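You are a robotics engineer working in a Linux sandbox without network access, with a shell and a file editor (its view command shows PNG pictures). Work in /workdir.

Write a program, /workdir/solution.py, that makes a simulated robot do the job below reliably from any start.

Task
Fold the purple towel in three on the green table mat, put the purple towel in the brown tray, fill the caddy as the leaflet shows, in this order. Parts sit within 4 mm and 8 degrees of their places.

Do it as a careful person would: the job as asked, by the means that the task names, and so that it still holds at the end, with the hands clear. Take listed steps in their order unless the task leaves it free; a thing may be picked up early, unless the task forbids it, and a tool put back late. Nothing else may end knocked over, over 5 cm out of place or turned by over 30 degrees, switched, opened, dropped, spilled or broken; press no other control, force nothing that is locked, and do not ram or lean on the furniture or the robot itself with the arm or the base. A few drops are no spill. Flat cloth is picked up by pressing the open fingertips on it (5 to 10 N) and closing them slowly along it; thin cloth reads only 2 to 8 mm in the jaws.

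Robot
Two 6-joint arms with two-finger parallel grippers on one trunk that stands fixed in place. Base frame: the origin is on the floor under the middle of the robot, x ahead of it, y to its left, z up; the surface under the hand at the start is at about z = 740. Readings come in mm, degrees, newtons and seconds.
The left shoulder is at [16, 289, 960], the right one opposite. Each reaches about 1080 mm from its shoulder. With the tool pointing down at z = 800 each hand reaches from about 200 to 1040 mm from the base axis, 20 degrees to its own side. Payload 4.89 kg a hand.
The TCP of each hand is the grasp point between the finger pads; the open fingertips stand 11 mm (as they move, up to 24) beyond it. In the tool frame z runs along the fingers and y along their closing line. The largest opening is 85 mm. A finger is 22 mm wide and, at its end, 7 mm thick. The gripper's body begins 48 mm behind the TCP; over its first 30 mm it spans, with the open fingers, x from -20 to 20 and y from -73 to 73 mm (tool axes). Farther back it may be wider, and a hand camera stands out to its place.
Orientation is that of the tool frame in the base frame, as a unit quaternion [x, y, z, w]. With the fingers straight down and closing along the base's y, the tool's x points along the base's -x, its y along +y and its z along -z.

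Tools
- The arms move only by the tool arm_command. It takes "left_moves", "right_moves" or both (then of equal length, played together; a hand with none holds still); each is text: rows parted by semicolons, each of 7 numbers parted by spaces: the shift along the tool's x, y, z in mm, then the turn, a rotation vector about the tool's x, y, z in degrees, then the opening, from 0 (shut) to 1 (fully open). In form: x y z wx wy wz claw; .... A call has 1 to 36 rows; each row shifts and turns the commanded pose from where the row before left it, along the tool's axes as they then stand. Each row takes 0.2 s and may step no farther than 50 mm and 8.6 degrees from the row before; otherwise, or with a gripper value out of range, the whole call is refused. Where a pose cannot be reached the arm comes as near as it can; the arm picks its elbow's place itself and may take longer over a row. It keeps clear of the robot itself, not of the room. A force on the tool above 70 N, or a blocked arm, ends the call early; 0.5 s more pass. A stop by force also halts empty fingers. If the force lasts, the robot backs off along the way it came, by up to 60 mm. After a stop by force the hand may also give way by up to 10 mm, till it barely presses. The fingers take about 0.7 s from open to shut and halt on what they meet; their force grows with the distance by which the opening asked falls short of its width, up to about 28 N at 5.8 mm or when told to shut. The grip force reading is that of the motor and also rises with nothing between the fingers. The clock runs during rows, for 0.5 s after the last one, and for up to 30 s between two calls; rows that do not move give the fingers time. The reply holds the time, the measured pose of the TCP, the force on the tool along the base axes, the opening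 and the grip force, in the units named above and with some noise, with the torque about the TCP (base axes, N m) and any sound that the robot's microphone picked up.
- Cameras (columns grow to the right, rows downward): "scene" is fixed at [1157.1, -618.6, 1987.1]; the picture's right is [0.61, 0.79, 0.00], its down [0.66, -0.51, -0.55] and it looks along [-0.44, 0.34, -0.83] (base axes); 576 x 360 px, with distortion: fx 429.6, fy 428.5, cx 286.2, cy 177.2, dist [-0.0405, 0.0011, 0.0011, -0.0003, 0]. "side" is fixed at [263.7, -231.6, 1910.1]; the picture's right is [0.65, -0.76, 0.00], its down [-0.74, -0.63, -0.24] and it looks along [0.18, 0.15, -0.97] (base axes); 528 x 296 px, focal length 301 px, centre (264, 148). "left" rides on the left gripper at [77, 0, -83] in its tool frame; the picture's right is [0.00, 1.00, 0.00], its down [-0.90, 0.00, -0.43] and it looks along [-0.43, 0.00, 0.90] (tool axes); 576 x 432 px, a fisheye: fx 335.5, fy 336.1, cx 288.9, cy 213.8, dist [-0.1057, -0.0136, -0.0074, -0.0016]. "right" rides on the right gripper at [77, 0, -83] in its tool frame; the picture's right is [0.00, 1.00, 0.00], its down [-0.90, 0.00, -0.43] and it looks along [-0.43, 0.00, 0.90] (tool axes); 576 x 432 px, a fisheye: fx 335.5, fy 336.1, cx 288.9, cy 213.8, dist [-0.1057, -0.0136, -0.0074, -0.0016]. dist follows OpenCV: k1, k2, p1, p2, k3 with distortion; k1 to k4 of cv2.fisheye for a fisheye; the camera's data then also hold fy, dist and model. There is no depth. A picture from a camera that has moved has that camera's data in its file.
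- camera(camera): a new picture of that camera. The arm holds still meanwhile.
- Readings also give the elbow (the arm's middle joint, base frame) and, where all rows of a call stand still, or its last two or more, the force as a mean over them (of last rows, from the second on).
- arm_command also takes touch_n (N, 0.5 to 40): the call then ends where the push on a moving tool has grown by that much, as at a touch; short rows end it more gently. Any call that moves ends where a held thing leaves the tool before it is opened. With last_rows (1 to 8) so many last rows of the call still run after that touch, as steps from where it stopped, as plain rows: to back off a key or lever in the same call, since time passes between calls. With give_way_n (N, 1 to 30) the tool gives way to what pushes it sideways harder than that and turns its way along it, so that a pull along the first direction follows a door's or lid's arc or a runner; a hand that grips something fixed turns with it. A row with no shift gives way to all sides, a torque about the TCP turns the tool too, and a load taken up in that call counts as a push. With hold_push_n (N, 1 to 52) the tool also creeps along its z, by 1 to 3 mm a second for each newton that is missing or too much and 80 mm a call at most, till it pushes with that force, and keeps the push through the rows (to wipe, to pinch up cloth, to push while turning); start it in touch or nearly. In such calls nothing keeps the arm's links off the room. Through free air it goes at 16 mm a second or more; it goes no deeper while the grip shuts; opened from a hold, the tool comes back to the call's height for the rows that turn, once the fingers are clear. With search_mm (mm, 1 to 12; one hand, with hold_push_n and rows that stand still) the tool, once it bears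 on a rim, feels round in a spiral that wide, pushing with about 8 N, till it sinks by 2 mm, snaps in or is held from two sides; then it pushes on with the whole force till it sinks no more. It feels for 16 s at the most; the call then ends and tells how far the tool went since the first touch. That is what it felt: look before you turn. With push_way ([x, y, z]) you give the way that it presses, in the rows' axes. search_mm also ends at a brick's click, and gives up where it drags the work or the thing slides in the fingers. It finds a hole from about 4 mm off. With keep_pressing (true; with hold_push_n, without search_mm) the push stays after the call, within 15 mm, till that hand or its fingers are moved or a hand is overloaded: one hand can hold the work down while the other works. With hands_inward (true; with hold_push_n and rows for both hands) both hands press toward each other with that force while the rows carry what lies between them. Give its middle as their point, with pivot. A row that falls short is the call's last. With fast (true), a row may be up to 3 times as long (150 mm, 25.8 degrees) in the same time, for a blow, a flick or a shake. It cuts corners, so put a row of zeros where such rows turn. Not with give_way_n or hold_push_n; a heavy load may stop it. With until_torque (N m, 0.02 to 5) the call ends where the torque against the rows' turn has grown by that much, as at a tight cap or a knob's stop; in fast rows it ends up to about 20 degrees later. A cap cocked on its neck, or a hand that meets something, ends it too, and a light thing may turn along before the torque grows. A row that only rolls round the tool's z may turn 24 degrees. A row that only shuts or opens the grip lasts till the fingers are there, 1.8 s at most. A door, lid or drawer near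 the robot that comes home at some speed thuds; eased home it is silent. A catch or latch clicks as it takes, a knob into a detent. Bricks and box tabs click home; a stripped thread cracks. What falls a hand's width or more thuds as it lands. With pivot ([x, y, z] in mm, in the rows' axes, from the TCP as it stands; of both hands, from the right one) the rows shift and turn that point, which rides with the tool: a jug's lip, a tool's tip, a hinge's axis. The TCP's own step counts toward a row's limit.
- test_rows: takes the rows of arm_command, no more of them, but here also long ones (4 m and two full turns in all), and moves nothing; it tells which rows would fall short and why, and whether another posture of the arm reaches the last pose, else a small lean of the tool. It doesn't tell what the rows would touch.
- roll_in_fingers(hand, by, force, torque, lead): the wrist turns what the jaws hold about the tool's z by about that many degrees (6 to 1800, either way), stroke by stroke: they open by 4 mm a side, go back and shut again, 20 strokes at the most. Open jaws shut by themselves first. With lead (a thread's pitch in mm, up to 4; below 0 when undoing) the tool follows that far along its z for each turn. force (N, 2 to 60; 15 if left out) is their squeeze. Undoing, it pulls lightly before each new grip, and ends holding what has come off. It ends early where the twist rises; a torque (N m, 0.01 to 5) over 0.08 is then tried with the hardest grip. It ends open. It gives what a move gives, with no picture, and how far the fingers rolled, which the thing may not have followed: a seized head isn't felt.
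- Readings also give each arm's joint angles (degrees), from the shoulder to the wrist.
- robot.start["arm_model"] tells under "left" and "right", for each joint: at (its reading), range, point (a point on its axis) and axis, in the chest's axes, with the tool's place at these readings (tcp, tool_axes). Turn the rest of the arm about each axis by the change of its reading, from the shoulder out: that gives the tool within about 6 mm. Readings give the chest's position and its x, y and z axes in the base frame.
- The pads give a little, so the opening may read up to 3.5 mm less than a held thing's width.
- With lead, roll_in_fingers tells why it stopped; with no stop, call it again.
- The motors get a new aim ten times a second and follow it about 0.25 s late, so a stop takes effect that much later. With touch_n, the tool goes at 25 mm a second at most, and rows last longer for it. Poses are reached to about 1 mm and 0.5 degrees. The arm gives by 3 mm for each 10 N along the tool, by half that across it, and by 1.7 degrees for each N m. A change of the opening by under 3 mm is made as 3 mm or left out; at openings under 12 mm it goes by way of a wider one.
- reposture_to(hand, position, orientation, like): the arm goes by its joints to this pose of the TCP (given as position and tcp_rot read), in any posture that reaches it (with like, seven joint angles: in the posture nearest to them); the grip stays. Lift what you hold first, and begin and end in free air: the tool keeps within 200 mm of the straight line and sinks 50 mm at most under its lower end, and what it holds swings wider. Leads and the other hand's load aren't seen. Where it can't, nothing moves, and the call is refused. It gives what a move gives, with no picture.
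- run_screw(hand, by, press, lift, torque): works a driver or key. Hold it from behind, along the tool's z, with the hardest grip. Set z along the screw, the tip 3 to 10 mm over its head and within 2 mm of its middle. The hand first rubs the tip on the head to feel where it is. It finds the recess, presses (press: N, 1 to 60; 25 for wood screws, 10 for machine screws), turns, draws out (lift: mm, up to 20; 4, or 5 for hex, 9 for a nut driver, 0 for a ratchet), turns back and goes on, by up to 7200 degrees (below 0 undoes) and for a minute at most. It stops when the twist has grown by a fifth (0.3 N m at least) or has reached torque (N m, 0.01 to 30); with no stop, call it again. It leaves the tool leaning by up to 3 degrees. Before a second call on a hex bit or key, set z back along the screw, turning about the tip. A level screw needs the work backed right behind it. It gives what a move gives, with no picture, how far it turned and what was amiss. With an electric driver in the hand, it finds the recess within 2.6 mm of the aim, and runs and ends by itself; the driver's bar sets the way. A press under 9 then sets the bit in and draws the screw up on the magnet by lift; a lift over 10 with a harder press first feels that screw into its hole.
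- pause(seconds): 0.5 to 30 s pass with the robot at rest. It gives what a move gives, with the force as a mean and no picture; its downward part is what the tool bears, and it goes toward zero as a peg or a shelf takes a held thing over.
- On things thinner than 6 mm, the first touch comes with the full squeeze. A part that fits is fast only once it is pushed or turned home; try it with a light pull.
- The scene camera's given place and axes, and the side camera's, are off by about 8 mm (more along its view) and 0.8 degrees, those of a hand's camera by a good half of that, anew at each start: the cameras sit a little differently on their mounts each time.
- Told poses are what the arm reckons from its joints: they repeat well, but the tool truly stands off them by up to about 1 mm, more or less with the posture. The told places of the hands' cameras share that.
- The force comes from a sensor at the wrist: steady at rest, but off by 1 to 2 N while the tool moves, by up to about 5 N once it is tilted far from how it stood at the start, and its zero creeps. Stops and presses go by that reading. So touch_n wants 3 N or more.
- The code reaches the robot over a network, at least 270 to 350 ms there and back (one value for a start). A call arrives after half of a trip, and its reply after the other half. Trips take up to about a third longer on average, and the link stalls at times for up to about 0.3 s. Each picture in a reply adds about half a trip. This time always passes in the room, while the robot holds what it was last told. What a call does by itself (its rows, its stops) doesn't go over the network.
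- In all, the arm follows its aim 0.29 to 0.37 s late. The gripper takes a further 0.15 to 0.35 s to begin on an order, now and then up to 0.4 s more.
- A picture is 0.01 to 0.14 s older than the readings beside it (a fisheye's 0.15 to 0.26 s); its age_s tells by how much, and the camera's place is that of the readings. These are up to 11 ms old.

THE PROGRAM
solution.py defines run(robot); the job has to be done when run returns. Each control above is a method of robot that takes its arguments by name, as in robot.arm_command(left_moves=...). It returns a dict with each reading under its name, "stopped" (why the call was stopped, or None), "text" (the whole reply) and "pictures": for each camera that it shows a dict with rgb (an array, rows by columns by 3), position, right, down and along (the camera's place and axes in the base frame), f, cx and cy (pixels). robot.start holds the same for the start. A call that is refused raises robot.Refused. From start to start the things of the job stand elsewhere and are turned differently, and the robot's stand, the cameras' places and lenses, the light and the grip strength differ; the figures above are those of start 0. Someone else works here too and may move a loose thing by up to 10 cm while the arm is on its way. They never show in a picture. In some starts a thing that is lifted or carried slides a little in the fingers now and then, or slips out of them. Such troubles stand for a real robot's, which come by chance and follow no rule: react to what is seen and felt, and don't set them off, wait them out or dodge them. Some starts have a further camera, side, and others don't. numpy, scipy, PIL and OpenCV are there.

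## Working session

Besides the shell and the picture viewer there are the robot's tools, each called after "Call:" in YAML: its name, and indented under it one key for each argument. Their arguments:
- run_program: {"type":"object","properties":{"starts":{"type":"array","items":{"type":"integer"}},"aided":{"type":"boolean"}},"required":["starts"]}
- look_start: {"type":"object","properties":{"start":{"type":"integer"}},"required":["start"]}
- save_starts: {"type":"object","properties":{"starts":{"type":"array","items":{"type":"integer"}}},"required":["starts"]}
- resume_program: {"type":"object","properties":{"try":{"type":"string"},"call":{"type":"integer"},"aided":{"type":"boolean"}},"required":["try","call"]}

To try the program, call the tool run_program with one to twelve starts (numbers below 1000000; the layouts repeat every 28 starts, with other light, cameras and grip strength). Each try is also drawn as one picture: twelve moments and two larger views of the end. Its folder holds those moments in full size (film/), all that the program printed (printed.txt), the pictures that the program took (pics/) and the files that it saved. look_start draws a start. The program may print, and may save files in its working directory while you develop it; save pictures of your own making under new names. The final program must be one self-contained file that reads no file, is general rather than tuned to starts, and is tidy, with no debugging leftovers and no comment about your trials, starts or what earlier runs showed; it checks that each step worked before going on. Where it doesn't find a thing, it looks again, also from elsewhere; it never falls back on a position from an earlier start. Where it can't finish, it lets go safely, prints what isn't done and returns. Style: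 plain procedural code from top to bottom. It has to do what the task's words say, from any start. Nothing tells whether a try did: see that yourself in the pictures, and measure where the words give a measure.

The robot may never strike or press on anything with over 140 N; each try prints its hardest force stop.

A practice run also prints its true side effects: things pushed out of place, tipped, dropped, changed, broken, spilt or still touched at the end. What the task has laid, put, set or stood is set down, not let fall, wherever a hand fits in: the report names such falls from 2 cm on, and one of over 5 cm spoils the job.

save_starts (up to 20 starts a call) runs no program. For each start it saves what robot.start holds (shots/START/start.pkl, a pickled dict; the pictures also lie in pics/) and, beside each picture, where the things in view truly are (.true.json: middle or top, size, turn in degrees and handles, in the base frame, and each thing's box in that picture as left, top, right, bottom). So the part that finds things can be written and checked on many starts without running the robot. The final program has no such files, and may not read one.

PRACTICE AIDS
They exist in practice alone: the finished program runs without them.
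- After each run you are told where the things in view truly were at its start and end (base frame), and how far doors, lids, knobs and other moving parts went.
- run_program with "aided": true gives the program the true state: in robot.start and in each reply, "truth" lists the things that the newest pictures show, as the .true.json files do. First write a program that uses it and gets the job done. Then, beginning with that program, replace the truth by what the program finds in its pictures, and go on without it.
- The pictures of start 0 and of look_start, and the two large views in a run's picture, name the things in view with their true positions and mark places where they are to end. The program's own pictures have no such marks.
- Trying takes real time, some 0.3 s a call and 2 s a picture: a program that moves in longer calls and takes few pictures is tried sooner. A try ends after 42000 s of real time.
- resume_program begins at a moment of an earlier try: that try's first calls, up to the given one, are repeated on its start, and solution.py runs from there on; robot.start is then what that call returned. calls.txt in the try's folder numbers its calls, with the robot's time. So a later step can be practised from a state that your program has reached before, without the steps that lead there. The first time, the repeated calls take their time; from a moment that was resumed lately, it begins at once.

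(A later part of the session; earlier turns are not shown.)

```bash
cd /workdir && wc -l src/*.py && cat src/p7_towel.py
```

```text
   54 src/dev.py
   90 src/p0_head.py
  233 src/p1_motion.py
   95 src/p2_camera.py
   71 src/p3_fit.py
  181 src/p4_models.py
   95 src/p5_look.py
  419 src/p6_parts.py
  425 src/p7_towel.py
   33 src/p8_run.py
 1696 total
# ---------------------------------------------------------------- seeing the towel
# The towel is a mask over a grid on the table. Its frame has x away from the robot and y along it to the left.

CELL = 2.0
PLANE = np.dstack(np.meshgrid(np.arange(100, 950, CELL), np.arange(-900, 500, CELL), [TABLE], indexing="ij"))


def square(size):
    return np.ones((int(size / CELL) + 1,) * 2, np.uint8)


def purple_patch(views, height):
    """The largest purple patch at a height over the table, and the points of its rim that are out of sight."""
    purple = np.fmax.reduce([sample(view, "purple", PLANE + height * UP) for view in views])
    mask = cv2.morphologyEx((purple > 0.5).astype(np.uint8), cv2.MORPH_CLOSE, square(8))
    _, labels, stats, _ = cv2.connectedComponentsWithStats(cv2.morphologyEx(mask, cv2.MORPH_OPEN, square(8)))
    patch = (labels == 1 + np.r_[stats[1:, cv2.CC_STAT_AREA], 0].argmax()).astype(np.uint8)
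    return patch, PLANE[(cv2.dilate(patch, square(8)) > patch) & np.isnan(purple)]


def cloth():
    return PLANE[state["towel"] > 0]


def towel_frame():
    """The pose of the smallest rectangle round the towel, and its size along that pose's x and y."""
    centre, _, yaw = cv2.minAreaRect(cloth()[:, :2].astype(np.float32))
    frame = at_height(centre, TABLE), turn(((yaw + 45) % 90 - 45) * UP)
    return frame, np.ptp(placed(inverse(frame), cloth()), axis=0)[:2] + CELL


def towel_views(target):
    """The right camera's view down on the towel, and the left one's too if that is overexposed."""
    make_way("right")
    views = look("right", target, 470, 0, -12)
    if all(burnt_out(view) > 0.1 for view in views):
        make_way("left")
        views += look("left", target, 470, 0, -12)
        make_way("right")
    return views


def see_towel(height=7, target=None):
    """Look down on the towel till all of it has been seen. Returns its frame and size."""
    target = towel_frame()[0][0] if target is None else target
    elsewhere, views = iter(grid([430, 680], [-150, -520, 200], [TABLE])), []
    for _ in range(7):
        views += towel_views(target)
        patch, unseen = purple_patch(views, height) if views else (np.zeros(1), [])
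        if patch.sum() * CELL ** 2 < 15000:
            target = next(elsewhere, target)
        elif len(unseen) > 20:
            target = (unseen.mean(0) + PLANE[patch > 0].mean(0)) / 2
        else:
            state["towel"] = patch
            log_towel()  #DEV
            return towel_frame()
    require(False, "the towel was not found")


def towel_unmoved(hand, height):
    """Whether the cloth round a hand lies as it was last seen."""
    purple = sample(picture(hand), "purple", PLANE + height * UP)
    inside, near = cv2.erode(state["towel"], square(28)) > 0, cv2.dilate(state["towel"], square(28)) > 0
    changed = ((purple < 0.3) & inside) | ((purple > 0.7) & ~near)
    area = (np.linalg.norm((PLANE[changed] - aim(hand)[0])[:, :2], axis=1) < 115).sum() * CELL ** 2
    log("   changed area", area)  #DEV
    return area < 1300


def corner_holds(frame, side):
    """Where the left and right hand pinch the near and far corner of one end (1 left, -1 right), as rows x, y."""
    x, y, _ = placed(inverse(frame), cloth()).T
    holds = []
    for outward in (-1, 1):
        corner = (1.3 * outward * x + side * y).argmax()
        across = outward * (np.max(outward * x[abs(y - y[corner] + 20 * side) < 10]) - 22)
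        holds.append((across, side * (np.max(side * y[abs(x - across) < 4]) - PINCH_INSET)))
    return np.array(holds).T


# ---------------------------------------------------------------- folding

PINCH_OPENING, PINCH_HEIGHT = 32.0, 29.0
PINCH_INSET = 17.0  # from the hem; a broader strip beyond the pinch would stay turned back


def pair(frame, xs, ys, z, lean=0.0):
    """Poses of both hands over the towel; a positive lean tips their tops to the right."""
    return {hand: compose(frame, (np.array([x, y, z]), turn([lean, 0, 0]) @ down()))
            for hand, x, y in zip(HANDS, xs, np.broadcast_to(ys, 2))}


def together(*pairs, opening=None, rows=1):
    return {hand: [to(*within_reach(hand, *poses[hand]), opening, rows) for poses in pairs] for hand in HANDS}


def both(*waypoints):
    return dict.fromkeys(HANDS, waypoints)


def hands_over(frame, xs, ys):
    above = {hand: (*pose, PINCH_OPENING) for hand, pose in pair(frame, xs, ys, CLEAR - TABLE).items()}
    if travel(above):
        require(rest_both() and not travel(above), "the hands do not get to the towel")


def hold_seen_closely(hand, frame, x, y, side):
    """The y of a corner's hold, corrected by where the hand above it sees the hem."""
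    outward = np.arange(-2, 38, 0.5)
    purple = sample(picture(hand), "purple", placed(frame, grid(x + np.arange(-10, 11, 4), y + side * outward, [5])))
    profile = purple.reshape(-1, len(outward)).mean(0)
    log("   hem", hand, outward[(profile < 0.5).argmax()], profile[[0, -1]])  #DEV
    return y + side * (outward[(profile < 0.5).argmax()] - PINCH_INSET) if profile[0] > 0.5 > profile[-1] else y


def touch_cloth(frame, xs, ys):
    """Bring both hands' fingertips down to the cloth. True if it still lies there as it was seen."""
    if move(together(pair(frame, xs, ys, PINCH_HEIGHT + 25), pair(frame, xs, ys, PINCH_HEIGHT + 22)), 20):
        return False
    stopped = move(together(pair(frame, xs, ys, PINCH_HEIGHT + 1)), 5, touch_n=4)
    return "blocked" not in (stopped or "") and towel_unmoved("right", 5)


def raise_hands(opening=None):
    move({hand: [to(p + 3 * UP, opening=opening, rows=3), to(rows=2), to(*within_reach(hand, at_height(p, CLEAR), R))]
          for hand, (p, R, _) in state["aim"].items()}, 30)
    state["held"] = dict.fromkeys(HANDS)


def clear_of_things(poses, left_out=()):
    return all(hand_gap(pose, PINCH_OPENING, bodies("board", *left_out)) > 6 for pose in poses.values())


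def has_room(frame, xs, ys, left_out=()):
    """Whether both hands can come down on the towel here."""
    low, high = pair(frame, xs, ys, PINCH_HEIGHT), pair(frame, xs, ys, CLEAR - TABLE)
    return min(arm_room(low), arm_room(high)) > 0 and clear_of_things(low, left_out)


def way_in(frame, xs, ys, side, left_out=()):
    """How far in from an end of the towel the hands first have room."""
    way = next((s for s in range(0, 250, 5) if has_room(frame, xs, ys - side * s, left_out)), None)
    require(way is not None, "the hands have no room over the towel")
    return way


def slide_towel(side, distance):
    """Press on the towel as near to one end as the hands can go, and slide it toward that end."""
    for _ in range(3):
        frame = towel_frame()[0]
        xs, ys = corner_holds(frame, side)
        free = [y for y in np.min(side * ys) - 25 + np.arange(distance, -250, -5) if has_room(frame, xs, side * y)]
        require(free, "the hands have no room over the towel")
        first = max(free[0] - distance, free[-1])
        log("SLIDE", side, distance, first, free[0])  #DEV
        hands_over(frame, xs, side * first)
        pressed = touch_cloth(frame, xs, side * first)
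        if pressed:
            way = side * (free[0] - first) * state["mat"][1][:, 1]
            move({hand: [to(rows=6), to(aim(hand)[0] + way)] for hand in HANDS}, 6, hold_push_n=5)
        raise_hands()
        see_towel()
        if pressed:
            return


def pinch_end(side):
    """Pinch up both corners of one end of the towel. Returns its frame and the holds."""
    for attempt in range(8):
        frame = towel_frame()[0]
        xs, ys = corner_holds(frame, side)
        lacking = way_in(frame, xs, ys, side)
        log("PINCH", side, xs, ys, lacking)  #DEV
        if lacking:
            slide_towel(-side, lacking + 18)
            continue
        hands_over(frame, xs, ys)
        ys = np.array([hold_seen_closely(hand, frame, x, y, side) for hand, x, y in zip(HANDS, xs, ys)])
        if touch_cloth(frame, xs, ys):
            force = 7 + attempt / 2
            if move(both(to(rows=5), to(opening=0, rows=8), to(rows=2)), hold_push_n=force):
                move(both(to(rows=4)), hold_push_n=force)
            if all(2.2 < width(hand) < 16 for hand in HANDS):
                state["held"] = dict.fromkeys(HANDS, "towel")
                return frame, xs, ys
        raise_hands(PINCH_OPENING)
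        see_towel()
    require(False, "the towel's corners could not be pinched up")


def lay_down(frame, xs, ys):
    """Bring a held end down to the mat, spread the pinches and let go."""
    move(together(pair(frame, xs, ys, PINCH_HEIGHT + 25), pair(frame, xs, ys, PINCH_HEIGHT + 4)), 25)
    move(together(pair(frame, xs, ys, PINCH_HEIGHT + 1), opening=45, rows=8), 25)
    raise_hands()


def lay_over(frame, xs, ys, lean):
    """Let go of an end that has been brought over, and stroke its hem flat with the open fingers."""
    onward, z = -np.sign(lean), PINCH_HEIGHT + 17
    move(both(to(opening=25, rows=3), to(rows=2)))
    ends = [pair(frame, xs, ys + stroke * onward, z) for stroke in (60, 45, 30, 15)]
    end = next((poses for poses in ends if clear_of_things(poses)), ends[-1])
    move(together(pair(frame, xs, ys + 10 * onward, z - 2, 0.75 * lean), end, rows=3), 30)
    raise_hands()


def carry_over(side, third):
    """Fold one end over the middle third in an arc; if a corner slips on the way, take the other one back."""
    frame, xs, ys = pinch_end(side)
    landing = ys.max() - 2 * third + 83 if side > 0 else corner_holds(frame, 1)[1] - 8
    leans = (side * angle for angle in (30, 25, 20, 15))
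    lean = next((lean for lean in leans if arm_room(pair(frame, xs, landing - 20 * side, 40, lean)) > 0), side * 10)
    radius = (landing - ys) / 2
    rise = 0.7 * abs(radius.mean())
    arc = [pair(frame, xs, ys + radius * (1 - np.cos(np.pi * s)), PINCH_HEIGHT + 10 * s + rise * np.sin(np.pi * s),
                lean * s) for s in np.arange(1, 16) / 15]
    log("ARC", side, lean, radius)  #DEV
    move(together(*arc), 30)
    come = np.argmin([np.linalg.norm(poses["right"][0] - aim("right")[0]) for poses in arc])
    if come >= len(arc) - 2:
        move(together(arc[-1]), 30)
        lay_over(frame, xs, landing, lean)
    else:
        move(together(*arc[come::-1]), 25)
        lay_down(frame, xs, ys)


def roomy(frame, xs, y, z):
    """Poses of both hands over the towel, leant or shifted along it as far as the arms need."""
    changes = sorted(itertools.product(range(-40, 41, 5), range(-150, 151, 15)), key=lambda c: abs(c[0]) + abs(c[1]))
    options = (pair(frame, xs, y + shift, z, lean) for lean, shift in changes)
    return next((poses for poses in options if arm_room(poses) > 3), pair(frame, xs, y, z))


def hang_out(side, length):
    """Lift the towel by one end, so that a spoilt fold falls open, and lay it out again in the middle of the mat."""
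    frame, xs, ys = pinch_end(side)
    mat, level, end = state["mat"], np.array([-0.5, 0.5]) * np.hypot(np.ptp(xs), np.ptp(ys)), length / 2 - 10
    steps = [(0, length + 25), (-end, length + 25), (-end, length), *np.linspace((70 - end, length - 60), (end, 67), 5)]
    top, *laying = (roomy(mat, level, side * y, z) for y, z in steps)
    log("HANG", side, length)  #DEV
    if move(together(roomy(frame, xs, ys - 20 * side, 80), top), 20):
        return lay_down(frame, xs, ys)
    if move(together(*laying, rows=4), 20):
        move(together(laying[-1]), 20)
    return lay_down(mat, level, side * end) if has_room(mat, level, side * end) else raise_hands(45)


def squareness(side):
    """How far apart the holds at one end are, less what they lie askew."""
    xs, ys = corner_holds(towel_frame()[0], side)
    return np.ptp(xs) - 0.7 * np.ptp(ys)


def lies_square(shortest, longest):
    """Whether the towel was last seen as a full rectangle of such a length."""
    size = towel_frame()[1]
    log("SQUARE?", shortest, longest, size, len(cloth()) * CELL ** 2 / size.prod())  #DEV
    return shortest < size[1] < longest and size.prod() - len(cloth()) * CELL ** 2 < 17 * size.sum()


def fold_in_three(depth, third):
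    """Fold in the left end, then the right one. Whenever the towel lies badly, hang it out by its better end."""
    thirds, used = 3, {1: 0, -1: 0}
    for _ in range(18):
        length = towel_frame()[1][1]
        thirds = 3 if length > 2.4 * third else thirds
        side = 1 if thirds == 3 else -1
        log("STATE", thirds, length, squareness(1), squareness(-1), depth - 74)  #DEV
        if squareness(side) > depth - 74 and length > thirds * third - 60:
            carry_over(side, third)
            see_towel()
            if thirds == 2 and lies_square(third - 35, third + 38):
                return
            if thirds == 3 and lies_square(2 * third - 65, 2 * third + 28):
                thirds, used = 2, {1: 0, -1: 0}
        else:
            end = max((1, -1), key=lambda s: squareness(s) - 20 * used[s] - 30 * (s == side))
            used[end] += 1
            thirds = 3 if end < 0 else thirds
            hang_out(end, 3 * third if thirds == 3 else 2 * third + 25)
            see_towel()
    require(False, "the towel would not lie folded")


def uncover_towel():
    """Take the parts off the towel and out of the hands' way. If one is missing, look under the towel's end."""
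    frame, (depth, length) = towel_frame()
    xs, end = np.array([-1, 1]) * (depth / 2 - 22), length / 2 - PINCH_INSET
    lacking = way_in(frame, xs, end, 1, PARTS)
    inward = lacking + 18 * (lacking > 0)
    spread = placed(frame, grid(np.arange(-depth / 2, depth / 2, 5), np.arange(-length / 2, length / 2, 5), [5]))
    hands = [gripper_points(pose, PINCH_OPENING) for pose in pair(frame, xs, end - inward, PINCH_HEIGHT).values()]
    clear(np.vstack([spread, *hands]))
    missing = [name for name in PARTS if name not in state["things"]]
    if missing:
        see_towel()
        slide_towel(-1, 100)
        for name in missing:
            search(name, placed(frame, np.array([0, end, 0])))
        clear(np.vstack([spread, *hands]))
        see_towel()
        slide_towel(1, max(95 - inward, 20))


def fold_towel():
    views = [make_view(shot, name if name in HANDS else None) for name, shot in state["reply"]["pictures"].items()]
    glimpsed = PLANE[purple_patch(views, 5)[0] > 0]
    centre = glimpsed.mean(0) if len(glimpsed) else PLANE.mean((0, 1))
    state["table end"] = centre[1] - TABLE_END
    mat, (depth, length) = see_towel(5, centre)
    state["mat"], state["table end"] = mat, mat[0][1] - TABLE_END
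    find_tray(placed(mat, np.array([0, -length / 2 - 150, 0])))
    survey(placed(mat, np.array([-20, length / 2 + 115, 0])))
    uncover_towel()
    see_towel()
    fold_in_three(depth, length / 3)


# ---------------------------------------------------------------- the towel into the tray

def find_tray(centre):
    make_way("right")
    views = look("right", centre, 480, 0, -12)
    if not (views and note("tray", detect(views, "tray", centre, (150, 170)))):
        search("tray", centre)
    p, R = state["things"]["tray"]
    return at_height(p, TABLE), turn(((heading(R[:, 0]) + 90) % 180 - 90) * UP)


def along(frame, end, steps):
    """Poses of the right hand from steps (x, height, tilt) on a frame's x axis, mirrored for the near end (-1).

    The tool tilts less, or leans to the left, where the arm needs it.
    """
    changes = sorted(itertools.product(range(-60, 31, 3), range(0, 31, 3)), key=lambda c: abs(c[0]) + 2 * c[1])
    poses = []
    for x, z, tilt in steps:
        options = (compose(frame, (np.array([end * x, 0, z]), turn([-lean, 0, 0]) @ down(0, end * (tilt + change))))
                   for change, lean in changes)
        poses.append(next((pose for pose in options if arm_room({"right": pose}) > 3), None))
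    return poses


def through(poses):
    require(all(poses), "the arm has no room to move the folded towel")
    return {"right": [to(*pose) for pose in poses]}


PACKET_OPENING = 75.0
LIFTING = ((95, 110, 25), (15, 240, 55), (15, 325, 60))
LAYING = ((-130, 325, 60), (-130, 275, 60), (-95, 235, 55), (42, 100, 20), (87, 73, 10))


def pinch_packet(end, force):
    """Take the folded towel by all its layers, at the middle of one end. Returns a frame behind that hold, or None."""
    frame = towel_frame()[0]
    x, y, _ = placed(inverse(frame), cloth()).T
    hold = np.percentile(end * x, 98) - 30
    frame = placed(frame, np.array([end * (hold - 117), np.median(y[abs(end * x - hold) < 10]), 0])), frame[1]
    above, near, touching = along(frame, end, [(117, z, 0) for z in (CLEAR - TABLE, 75, 24)])
    require(above and not travel({"right": (*above, PACKET_OPENING)}), "the hand does not get to the folded towel")
    move(through([near]), 20)
    move(through([touching]), 5, touch_n=5)
    if towel_unmoved("right", 15):
        move({"right": [to(rows=4), to(opening=0, rows=14), to(rows=2)]}, hold_push_n=force)
        if width("right") > 9.5:
            state["held"]["right"] = "towel"
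            return frame
    return None


def let_packet_go():
    """Open the fingers along the cloth, which spreads what they had gathered, and raise them."""
    (p, R, _), gathered = aim("right"), max(width("right"), 11)
    spreading = [to(p + (tip_reach(gathered) - tip_reach(opening)) * R[:, 2], opening=opening)
                 for opening in np.linspace(gathered, 85, 12)]
    move({"right": spreading + [to(rows=2), to(at_height(p, max(CLEAR, p[2])))]}, 30)
    state["held"]["right"] = None


def smooth_packet(tray, end):
    """Stroke the end that was gathered in the fingers outward, to the breadth of the rest."""
    x, y, _ = placed(inverse(tray), cloth()).T
    line = np.percentile(end * x, 98) - 30
    gathered = y[abs(end * x - line) < 10]
    stroke = np.clip((np.ptp(y[end * x < np.median(end * x)]) - np.ptp(gathered)) / 2 + 6, 10, 36)
    log("SMOOTH", np.ptp(gathered), stroke)  #DEV
    for side in (1, -1):
        first = np.max(side * gathered) - 16
        frame = placed(tray, np.array([0, side * first, 0])), tray[1]
        above, near, touching = poses = along(frame, end, [(line, z, 0) for z in (110, 80, 35)])
        if all(poses) and line < 155 and first + stroke < 90 and not travel({"right": (*above, 12.0)}, above[0][2]):
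            move(through([near]), 20)
            move(through([touching]), 5, touch_n=4)
            move({"right": [to(rows=4), to(aim("right")[0] + side * stroke * tray[1][:, 1])]}, 5, hold_push_n=5)
            move({"right": [to(at_height(aim("right")[0], above[0][2]))]}, 30)


def towel_to_tray():
    tray = find_tray(middle("tray"))
    for attempt in range(5):
        end = 1 if np.hypot(*(tray[0] - state["base"]["right"])[:2]) > 535 else -1
        see_towel(15)
        frame = pinch_packet(end, 8 + attempt)
        laying = along(tray, end, LAYING)
        log("CARRY", end, frame and frame[0], laying[0][1][:, 2])  #DEV
        if frame:
            move(through(along(frame, end, LIFTING) + laying[:1] * 8), 30)
        if frame and width("right") > 5:
            picture("right"); log_towel(False); log("HANGS", placed(inverse(tray), np.array(TRUTH["purple towel"]["own_corners"])).astype(int).tolist() if TRUTH else "")  #DEV
            move(through(laying), 20)
            move(through(along(tray, end, [(117, 45, 0)])), 7)
            move({"right": [to(rows=3)]}, hold_push_n=7)
        let_packet_go()
        see_towel(20, at_height(aim("right")[0] - 100 * end * tray[1][:, 0], TABLE))
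        tray = find_tray(middle("tray"))
        log("IN TRAY", compose(inverse(tray), towel_frame()[0])[0], placed(inverse(tray), cloth()).min(0), placed(inverse(tray), cloth()).max(0))  #DEV
        if (abs(placed(inverse(tray), cloth())[:, :2]) < (190, 120)).all(1).mean() > 0.9:
            smooth_packet(tray, end)
            see_towel(20); log("SHAPE")  #DEV
            return
    require(False, "the towel does not lie in the tray")
```

```bash
cd /workdir && cat src/p0_head.py src/p1_motion.py src/p8_run.py
```

```text
"""Fold the towel in three, lay it in the tray, then fill the soap caddy.

Lengths are in mm and angles in degrees. A pose is a pair (position, rotation matrix) in the base frame.
"""
import itertools

import cv2
import numpy as np
from scipy.optimize import least_squares
from scipy.spatial import ConvexHull, cKDTree
from scipy.spatial.transform import Rotation

HANDS = ("left", "right")
UP = np.array([0.0, 0.0, 1.0])
TABLE = 740.0
TABLE_END = 600.0  # to the right of the mat's middle; a shelf stands beyond it
CLEAR = TABLE + 135.0  # at this TCP height the empty fingers pass over every part

PARTS = ("drainer", "soap", "green", "blue", "orange")
TITLES = {colour: colour + " bottle" for colour in PARTS[2:]}

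state = {}


def require(condition, trouble):
    if not condition:
        raise RuntimeError(trouble)


# ---------------------------------------------------------------- geometry

def unit(v):
    return v / np.linalg.norm(v, axis=-1, keepdims=True).clip(1e-9)


def turn(vector):
    return Rotation.from_rotvec(vector, degrees=True).as_matrix()


def turn_vector(R):
    return Rotation.from_matrix(R).as_rotvec(degrees=True)


def heading(v):
    return np.degrees(np.arctan2(v[1], v[0]))


def angle_between(a, b):
    return np.degrees(np.arccos(np.clip(a @ b, -1, 1)))


def swing(a, b):
    """The shortest turn that takes direction a to direction b, as a rotation vector."""
    return unit(np.cross(a, b)) * angle_between(a, b)


def at_height(p, z):
    return np.array([p[0], p[1], z])


def down(yaw=0.0, tilt=0.0):
    """Fingers down; a positive tilt swings them away from the camera's side."""
    return turn(yaw * UP) @ turn([0, -tilt, 0]) @ np.diag([-1.0, 1.0, -1.0])


def grid(xs, ys, zs):
    return np.array(list(itertools.product(xs, ys, zs)), float)


def circle(radius, z=0.0, count=36):
    a = np.arange(count) * 2 * np.pi / count
    return np.c_[radius * np.cos(a), radius * np.sin(a), np.full(count, z)]


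def placed(pose, points):
    return pose[0] + points @ pose[1].T


def compose(outer, inner):
    return placed(outer, inner[0]), outer[1] @ inner[1]


def inverse(pose):
    return -pose[0] @ pose[1], pose[1].T


def posture(pose):
    return "upright" if pose[1][2, 2] > 0.7 else "upturned" if pose[1][2, 2] < -0.7 else "tipped"


# ---------------------------------------------------------------- the arms' shape and reach

UPPER_ARM, FOREARM, WRIST_ASIDE, WRIST, TOOL = 425.0, 392.0, 134.0, 100.0, 242.0
LINK_RADII = np.array([60, 60, 50, 55, 40, 40, 40, 40, 22, 20, 14.0])


def other(hand):
    return HANDS[hand == "left"]


def tip_reach(opening):
    """How far the fingertips stand beyond the TCP."""
    return np.sqrt(57.15 ** 2 - (opening / 2 - 5.5) ** 2) - 33.15


def gripper_boxes(opening):
    """Boxes (low corner, high corner) round the fingers, knuckles, body and camera, in the tool frame."""
    tip, w = tip_reach(opening), opening / 2
    finger = [((-11, w, tip - 16), (11, w + 8, tip)), ((-11, w, tip - 42), (11, w + 14, tip - 16)),
              ((-19, w, tip - 80), (19, w + 31, tip - 42))]
    mirrored = [((a[0], -b[1], a[2]), (b[0], -a[1], b[2])) for a, b in finger]
    body = [((-20, -45, -80), (20, 45, -48)), ((-20, -70, -115), (20, 70, -66)),
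            ((-40, -42, -200), (40, 42, -78)), ((40, -20, -125), (100, 20, -76))]
    return np.array(finger + mirrored + body)


def arm_links(hand, p, R):
    """End points of the arm's links at a tool pose, from the base out; None where it is out of reach."""
    base, side = state["base"][hand], 1 if hand == "right" else -1
    x, y, z = R.T
    joint = p - TOOL * z
    away = np.hypot(*(joint - base)[:2])
    if away < 190:
        return None
    bearing = np.radians(heading(joint - base)) - side * np.arcsin(WRIST_ASIDE / away)
    out = np.array([np.cos(bearing), np.sin(bearing), 0])
    aside = side * np.array([-out[1], out[0], 0])
    axis = side * unit(np.cross(z, aside))
    wrist = joint - WRIST * axis - WRIST_ASIDE * aside
    span = np.linalg.norm(wrist - base)
    if not 125 < span < UPPER_ARM + FOREARM - 10 or abs(z @ aside) > 0.93 or angle_between(axis, -x) > 166:
        return None
    rise = np.arctan2((wrist - base)[2], (wrist - base) @ out)
    rise += np.arccos((UPPER_ARM ** 2 + span ** 2 - FOREARM ** 2) / (2 * UPPER_ARM * span))
    elbow = base + UPPER_ARM * (out * np.cos(rise) + UP * np.sin(rise))
    return np.array([(base - 200 * UP, base + 20 * UP), (base + 38 * aside, base + 145 * aside),
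                     (base + 138 * aside, elbow + 138 * aside), (elbow + 27 * aside, elbow + 147 * aside),
                     (elbow + 7 * aside, wrist + 7 * aside), (wrist - 13 * aside, wrist + 127 * aside),
                     (joint - 110 * axis, joint + 10 * axis), (joint - 20 * z, p - 110 * z),
                     (p - 63 * z - 50 * y, p - 63 * z + 50 * y), (p - 110 * z + 40 * x, p - 88 * z + 80 * x),
                     (p - 45 * y, p + 45 * y)])


def link_gaps(first, second):
    """The gap between every link of one arm and every link of another."""
    along = np.linspace(0, 1, 15)[:, None, None]
    offset = (first[:, 0] + along * (first[:, 1] - first[:, 0]))[:, :, None] - second[:, 0]
    way = second[:, 1] - second[:, 0]
    share = ((offset * way).sum(-1) / (way * way).sum(-1)).clip(0, 1)
    return np.linalg.norm(offset - share[..., None] * way, axis=-1).min(0) - LINK_RADII[:, None] - LINK_RADII


def arm_room(poses):
    """Spare room of the arms at these poses, to themselves, each other and the furniture; below 0 is too tight."""
    arms = [arm_links(hand, *pose[:2]) for hand, pose in poses.items()]
    if any(links is None for links in arms):
        return -1000.0
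    room = [link_gaps(*arms).min() - 28] if len(arms) == 2 else []
    for links in arms:
        gaps = link_gaps(links, links)
        room += [gaps[5:, :2].min() - 38, gaps[6:, 2].min() - 38, gaps[8:, 4].min() - 30,
                 links[5:7, :, 2].min() - TABLE - 135, links[6:, :, 0].min() - 175,
                 (links[2:, :, 1].min(1) - LINK_RADII[2:]).min() - state["table end"]]
    return min(room)


def within_reach(hand, p, R):
    """The pose with the tool's top leant toward the arm's base, as far as it takes to get there."""
    axis = unit(np.cross(UP, state["base"][hand] - p))
    leant = ((p, turn(angle * axis) @ R) for angle in range(0, 45, 3))
    return next((pose for pose in leant if arm_links(hand, *pose) is not None), (p, R))


# ---------------------------------------------------------------- moving

def measured(hand):
    reply = state["reply"]
    return np.array(reply[hand + "_position"], float), Rotation.from_quat(reply[hand + "_tcp_rot"]).as_matrix()


def width(hand):
    return state["reply"][hand + "_width"]


def aim(hand):
    return state["aim"][hand]


def to(p=None, R=None, opening=None, rows=1):
    """A waypoint; what is left out stays as it is."""
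    return p, R, opening, rows


def settle(hands=HANDS):
    """Let the arms come to rest and take up the commanded poses from the readings."""
    state["reply"] = state["robot"].pause(seconds=0.5)
    for hand in hands:
        p, R = measured(hand)
        push = -R[:, 2] @ np.array(state["reply"][hand + "_wrist_force"])
        state["aim"][hand] = (p + 0.3 * push * R[:, 2] * (push > 2), R, aim(hand)[2])


def interpolate(ways, step):
    """Cut the hands' waypoints into rows that are played together."""
    paths = {hand: [aim(hand)] for hand in ways}
    for leg in zip(*ways.values()):
        count, changes = 1, {}
        for hand, (p, R, opening, rows) in zip(ways, leg):
            p0, R0, opening0 = paths[hand][-1]
            changes[hand] = (np.zeros(3) if p is None else p - p0,
                             np.zeros(3) if R is None else turn_vector(R0.T @ R),
                             0 if opening is None else opening - opening0)
            sizes = np.linalg.norm(changes[hand][0]) / step, np.linalg.norm(changes[hand][1]) / 8.4
            count = max(count, rows, int(np.ceil(max(sizes))))
        for hand, (shift, twist, spread) in changes.items():
            p0, R0, opening0 = paths[hand][-1]
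            paths[hand] += [(p0 + s * shift, R0 @ turn(s * twist), opening0 + s * spread)
                            for s in np.arange(1, count + 1) / count]
    return paths


def row_text(path):
    rows = [(*R0.T @ (p - p0), *turn_vector(R0.T @ R), np.clip(opening / 85, 0, 1))
            for (p0, R0, _), (p, R, opening) in zip(path, path[1:])]
    return ";".join(" ".join(f"{value:.4f}" for value in row) for row in rows)


def move(ways, step=48.0, **options):
    """Take the hands through their waypoints. Returns why they stopped early, or None."""
    paths = interpolate(ways, step)
    for first in range(0, len(next(iter(paths.values()))) - 1, 36):
        pieces = {hand: path[first:first + 37] for hand, path in paths.items()}
        reply = state["robot"].arm_command(**{h + "_moves": row_text(piece) for h, piece in pieces.items()}, **options)
        state["reply"] = reply
        state["aim"].update({hand: piece[-1] for hand, piece in pieces.items()})
        why = "the arm was blocked or fell short" if "out of reach" in reply["text"] else reply["stopped"]
        log_move(pieces, options, why)  #DEV
        astray = any(np.linalg.norm(measured(hand)[0] - aim(hand)[0]) > 7 for hand in ways)
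        if why or astray or "hold_push_n" in options:
            settle(ways)
        if why:
            return why
    return None


def route(hand, goal, floor, bulge):
    """Poses from the hand's place to a goal: up, round the arm's base the way the wrist allows, and down."""
    base, ends = state["base"][hand], []
    for p, R in (aim(hand)[:2], goal[:2]):
        lean, bearing = swing(-UP, R[:, 2]), heading(p - base)
        wrist = heading(p - TOOL * R[:, 2] - base) + (15 if hand == "left" else -15)
        yaw = (heading(turn(-lean) @ -R[:, 0]) - wrist + 180) % 360 - 180 + wrist
        ends.append(np.r_[np.hypot(*(p - base)[:2]), bearing, max(p[2], floor), yaw, lean])
    poses = []
    for s in np.linspace(0, 1, 25):
        away, bearing, z, yaw, *lean = ends[0] + s * (ends[1] - ends[0])
        hump = np.sin(np.pi * s)
        p = base + turn(bearing * UP)[:, 0] * (away + bulge * hump)
        poses.append((at_height(p, z), turn(np.array(lean) * (1 - hump * min(1, abs(bulge) / 120))) @ down(yaw)))
    return poses


def thin_out(routes):
    """As few waypoints along the routes as keep each step within one row."""
    count = 1
    for poses in routes.values():
        pairs = list(zip(poses, poses[1:]))
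        far = max(np.linalg.norm(b[0] - a[0]) for a, b in pairs) / 47
        wide = max(np.linalg.norm(turn_vector(a[1].T @ b[1])) for a, b in pairs) / 8.2
        count = max(count, int(np.ceil(max(far, wide) * len(pairs))))
    ways = {hand: [] for hand in routes}
    for hand, poses in routes.items():
        for place in np.arange(count + 1) / count * (len(poses) - 1):
            i = min(int(place), len(poses) - 2)
            (p0, R0), (p1, R1), s = poses[i], poses[i + 1], place - i
            ways[hand].append((p0 + s * (p1 - p0), R0 @ turn(s * turn_vector(R0.T @ R1))))
    return ways


def plan_travel(goals, floor):
    """The most direct routes on which the arms have room all the way, or None."""
    choices = [[route(hand, goal, floor, bulge) for bulge in (0, 50, -50, 110, -110, -180)]
               for hand, goal in goals.items()]
    for routes in itertools.product(*choices):
        steps = [{**state["aim"], **dict(zip(goals, poses))} for poses in zip(*routes)]
        first, last = min(0, arm_room(steps[0])), max(-15, min(0, arm_room(steps[-1])))
        if all(arm_room(poses) >= min(last, first * (i < 12)) - 3 for i, poses in enumerate(steps)):
            return dict(zip(goals, routes))
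    return None


def travel(goals, floor=CLEAR):
    """Bring hands through free air to their goals (pose and opening). Returns why not, or None."""
    planned = plan_travel(goals, floor)
    if planned is None:
        log("NO WAY", {h: (g[0], g[1][:, 2], aim(h)[0]) for h, g in goals.items()})  #DEV
        return "no clear way"
    rises = any(aim(hand)[0][2] < floor - 1 for hand in goals)
    ways = {hand: [to(*poses[0])] * rises + [to(p, R, goals[hand][2]) for p, R in poses[1:]]
            + [to(*goals[hand][:3])] for hand, poses in thin_out(planned).items()}
    return move(ways)


def rest_pose(hand):
    """A pose beside the work, out of the other arm's way."""
    base = state["base"][hand]
    return np.array([base[0] + 380, max(base[1] * 1.1, state["table end"] + 205), TABLE + 260]), down(), 85.0


def rest_both():
    """Bring both hands to their rest poses, together or in turn. True if they got there."""
    goals = {hand: rest_pose(hand) for hand in HANDS}
    if travel(goals):
        for hand in HANDS + HANDS[:1]:
            travel({hand: goals[hand]})
    return all(np.linalg.norm(aim(hand)[0] - goals[hand][0]) < 20 for hand in HANDS)


def make_way(hand):
    """Send the other hand aside, so that this one has the table to itself."""
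    goal = rest_pose(other(hand))
    if np.linalg.norm(aim(other(hand))[0] - goal[0]) > 20 and travel({other(hand): goal}):
        require(rest_both(), "the arms are in each other's way")
# ---------------------------------------------------------------- the job

def begin(robot):
    start = robot.start
    start = dev_start(robot)  #DEV
    chest, axes = np.array(start["chest position"]), np.array(start["chest axes"])
    state.clear()
    state.update(robot=robot, reply=start, things={}, home=set(), doubts=0, failed={name: [] for name in PARTS})
    state["base"] = {hand: chest + np.array(start["arm_model"][hand]["point"][0]) @ axes for hand in HANDS}
    state["aim"] = {hand: (*measured(hand), min(width(hand), 85.0)) for hand in HANDS}
    state["table end"] = -np.inf
    state["held"] = dict.fromkeys(HANDS)
    state["mount"] = {hand: np.zeros(6) for hand in HANDS}
    state["mount proof"] = dict.fromkeys(HANDS, 0.5)
    state["gains"] = {hand: white_balance(start["pictures"][hand]["rgb"]) for hand in HANDS}


def run(robot):
    begin(robot)
    steps = {"fold the towel": fold_towel, "put it in the tray": towel_to_tray, "fill the caddy": fill_caddy}
    try:
        for title in list(steps):
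            steps[title]()
            del steps[title]
        print("Done: the towel lies folded in the tray and the caddy is filled.")
    except (RuntimeError, robot.Refused) as trouble:
        print(f"Stopped because {trouble}. Not done: {', '.join(steps)}.")
        log("STOPPED", trouble)  #DEV
        for hand in HANDS:
            if state["held"][hand]:
                let_go(hand)
    rest_both()
    final_report()  #DEV
```

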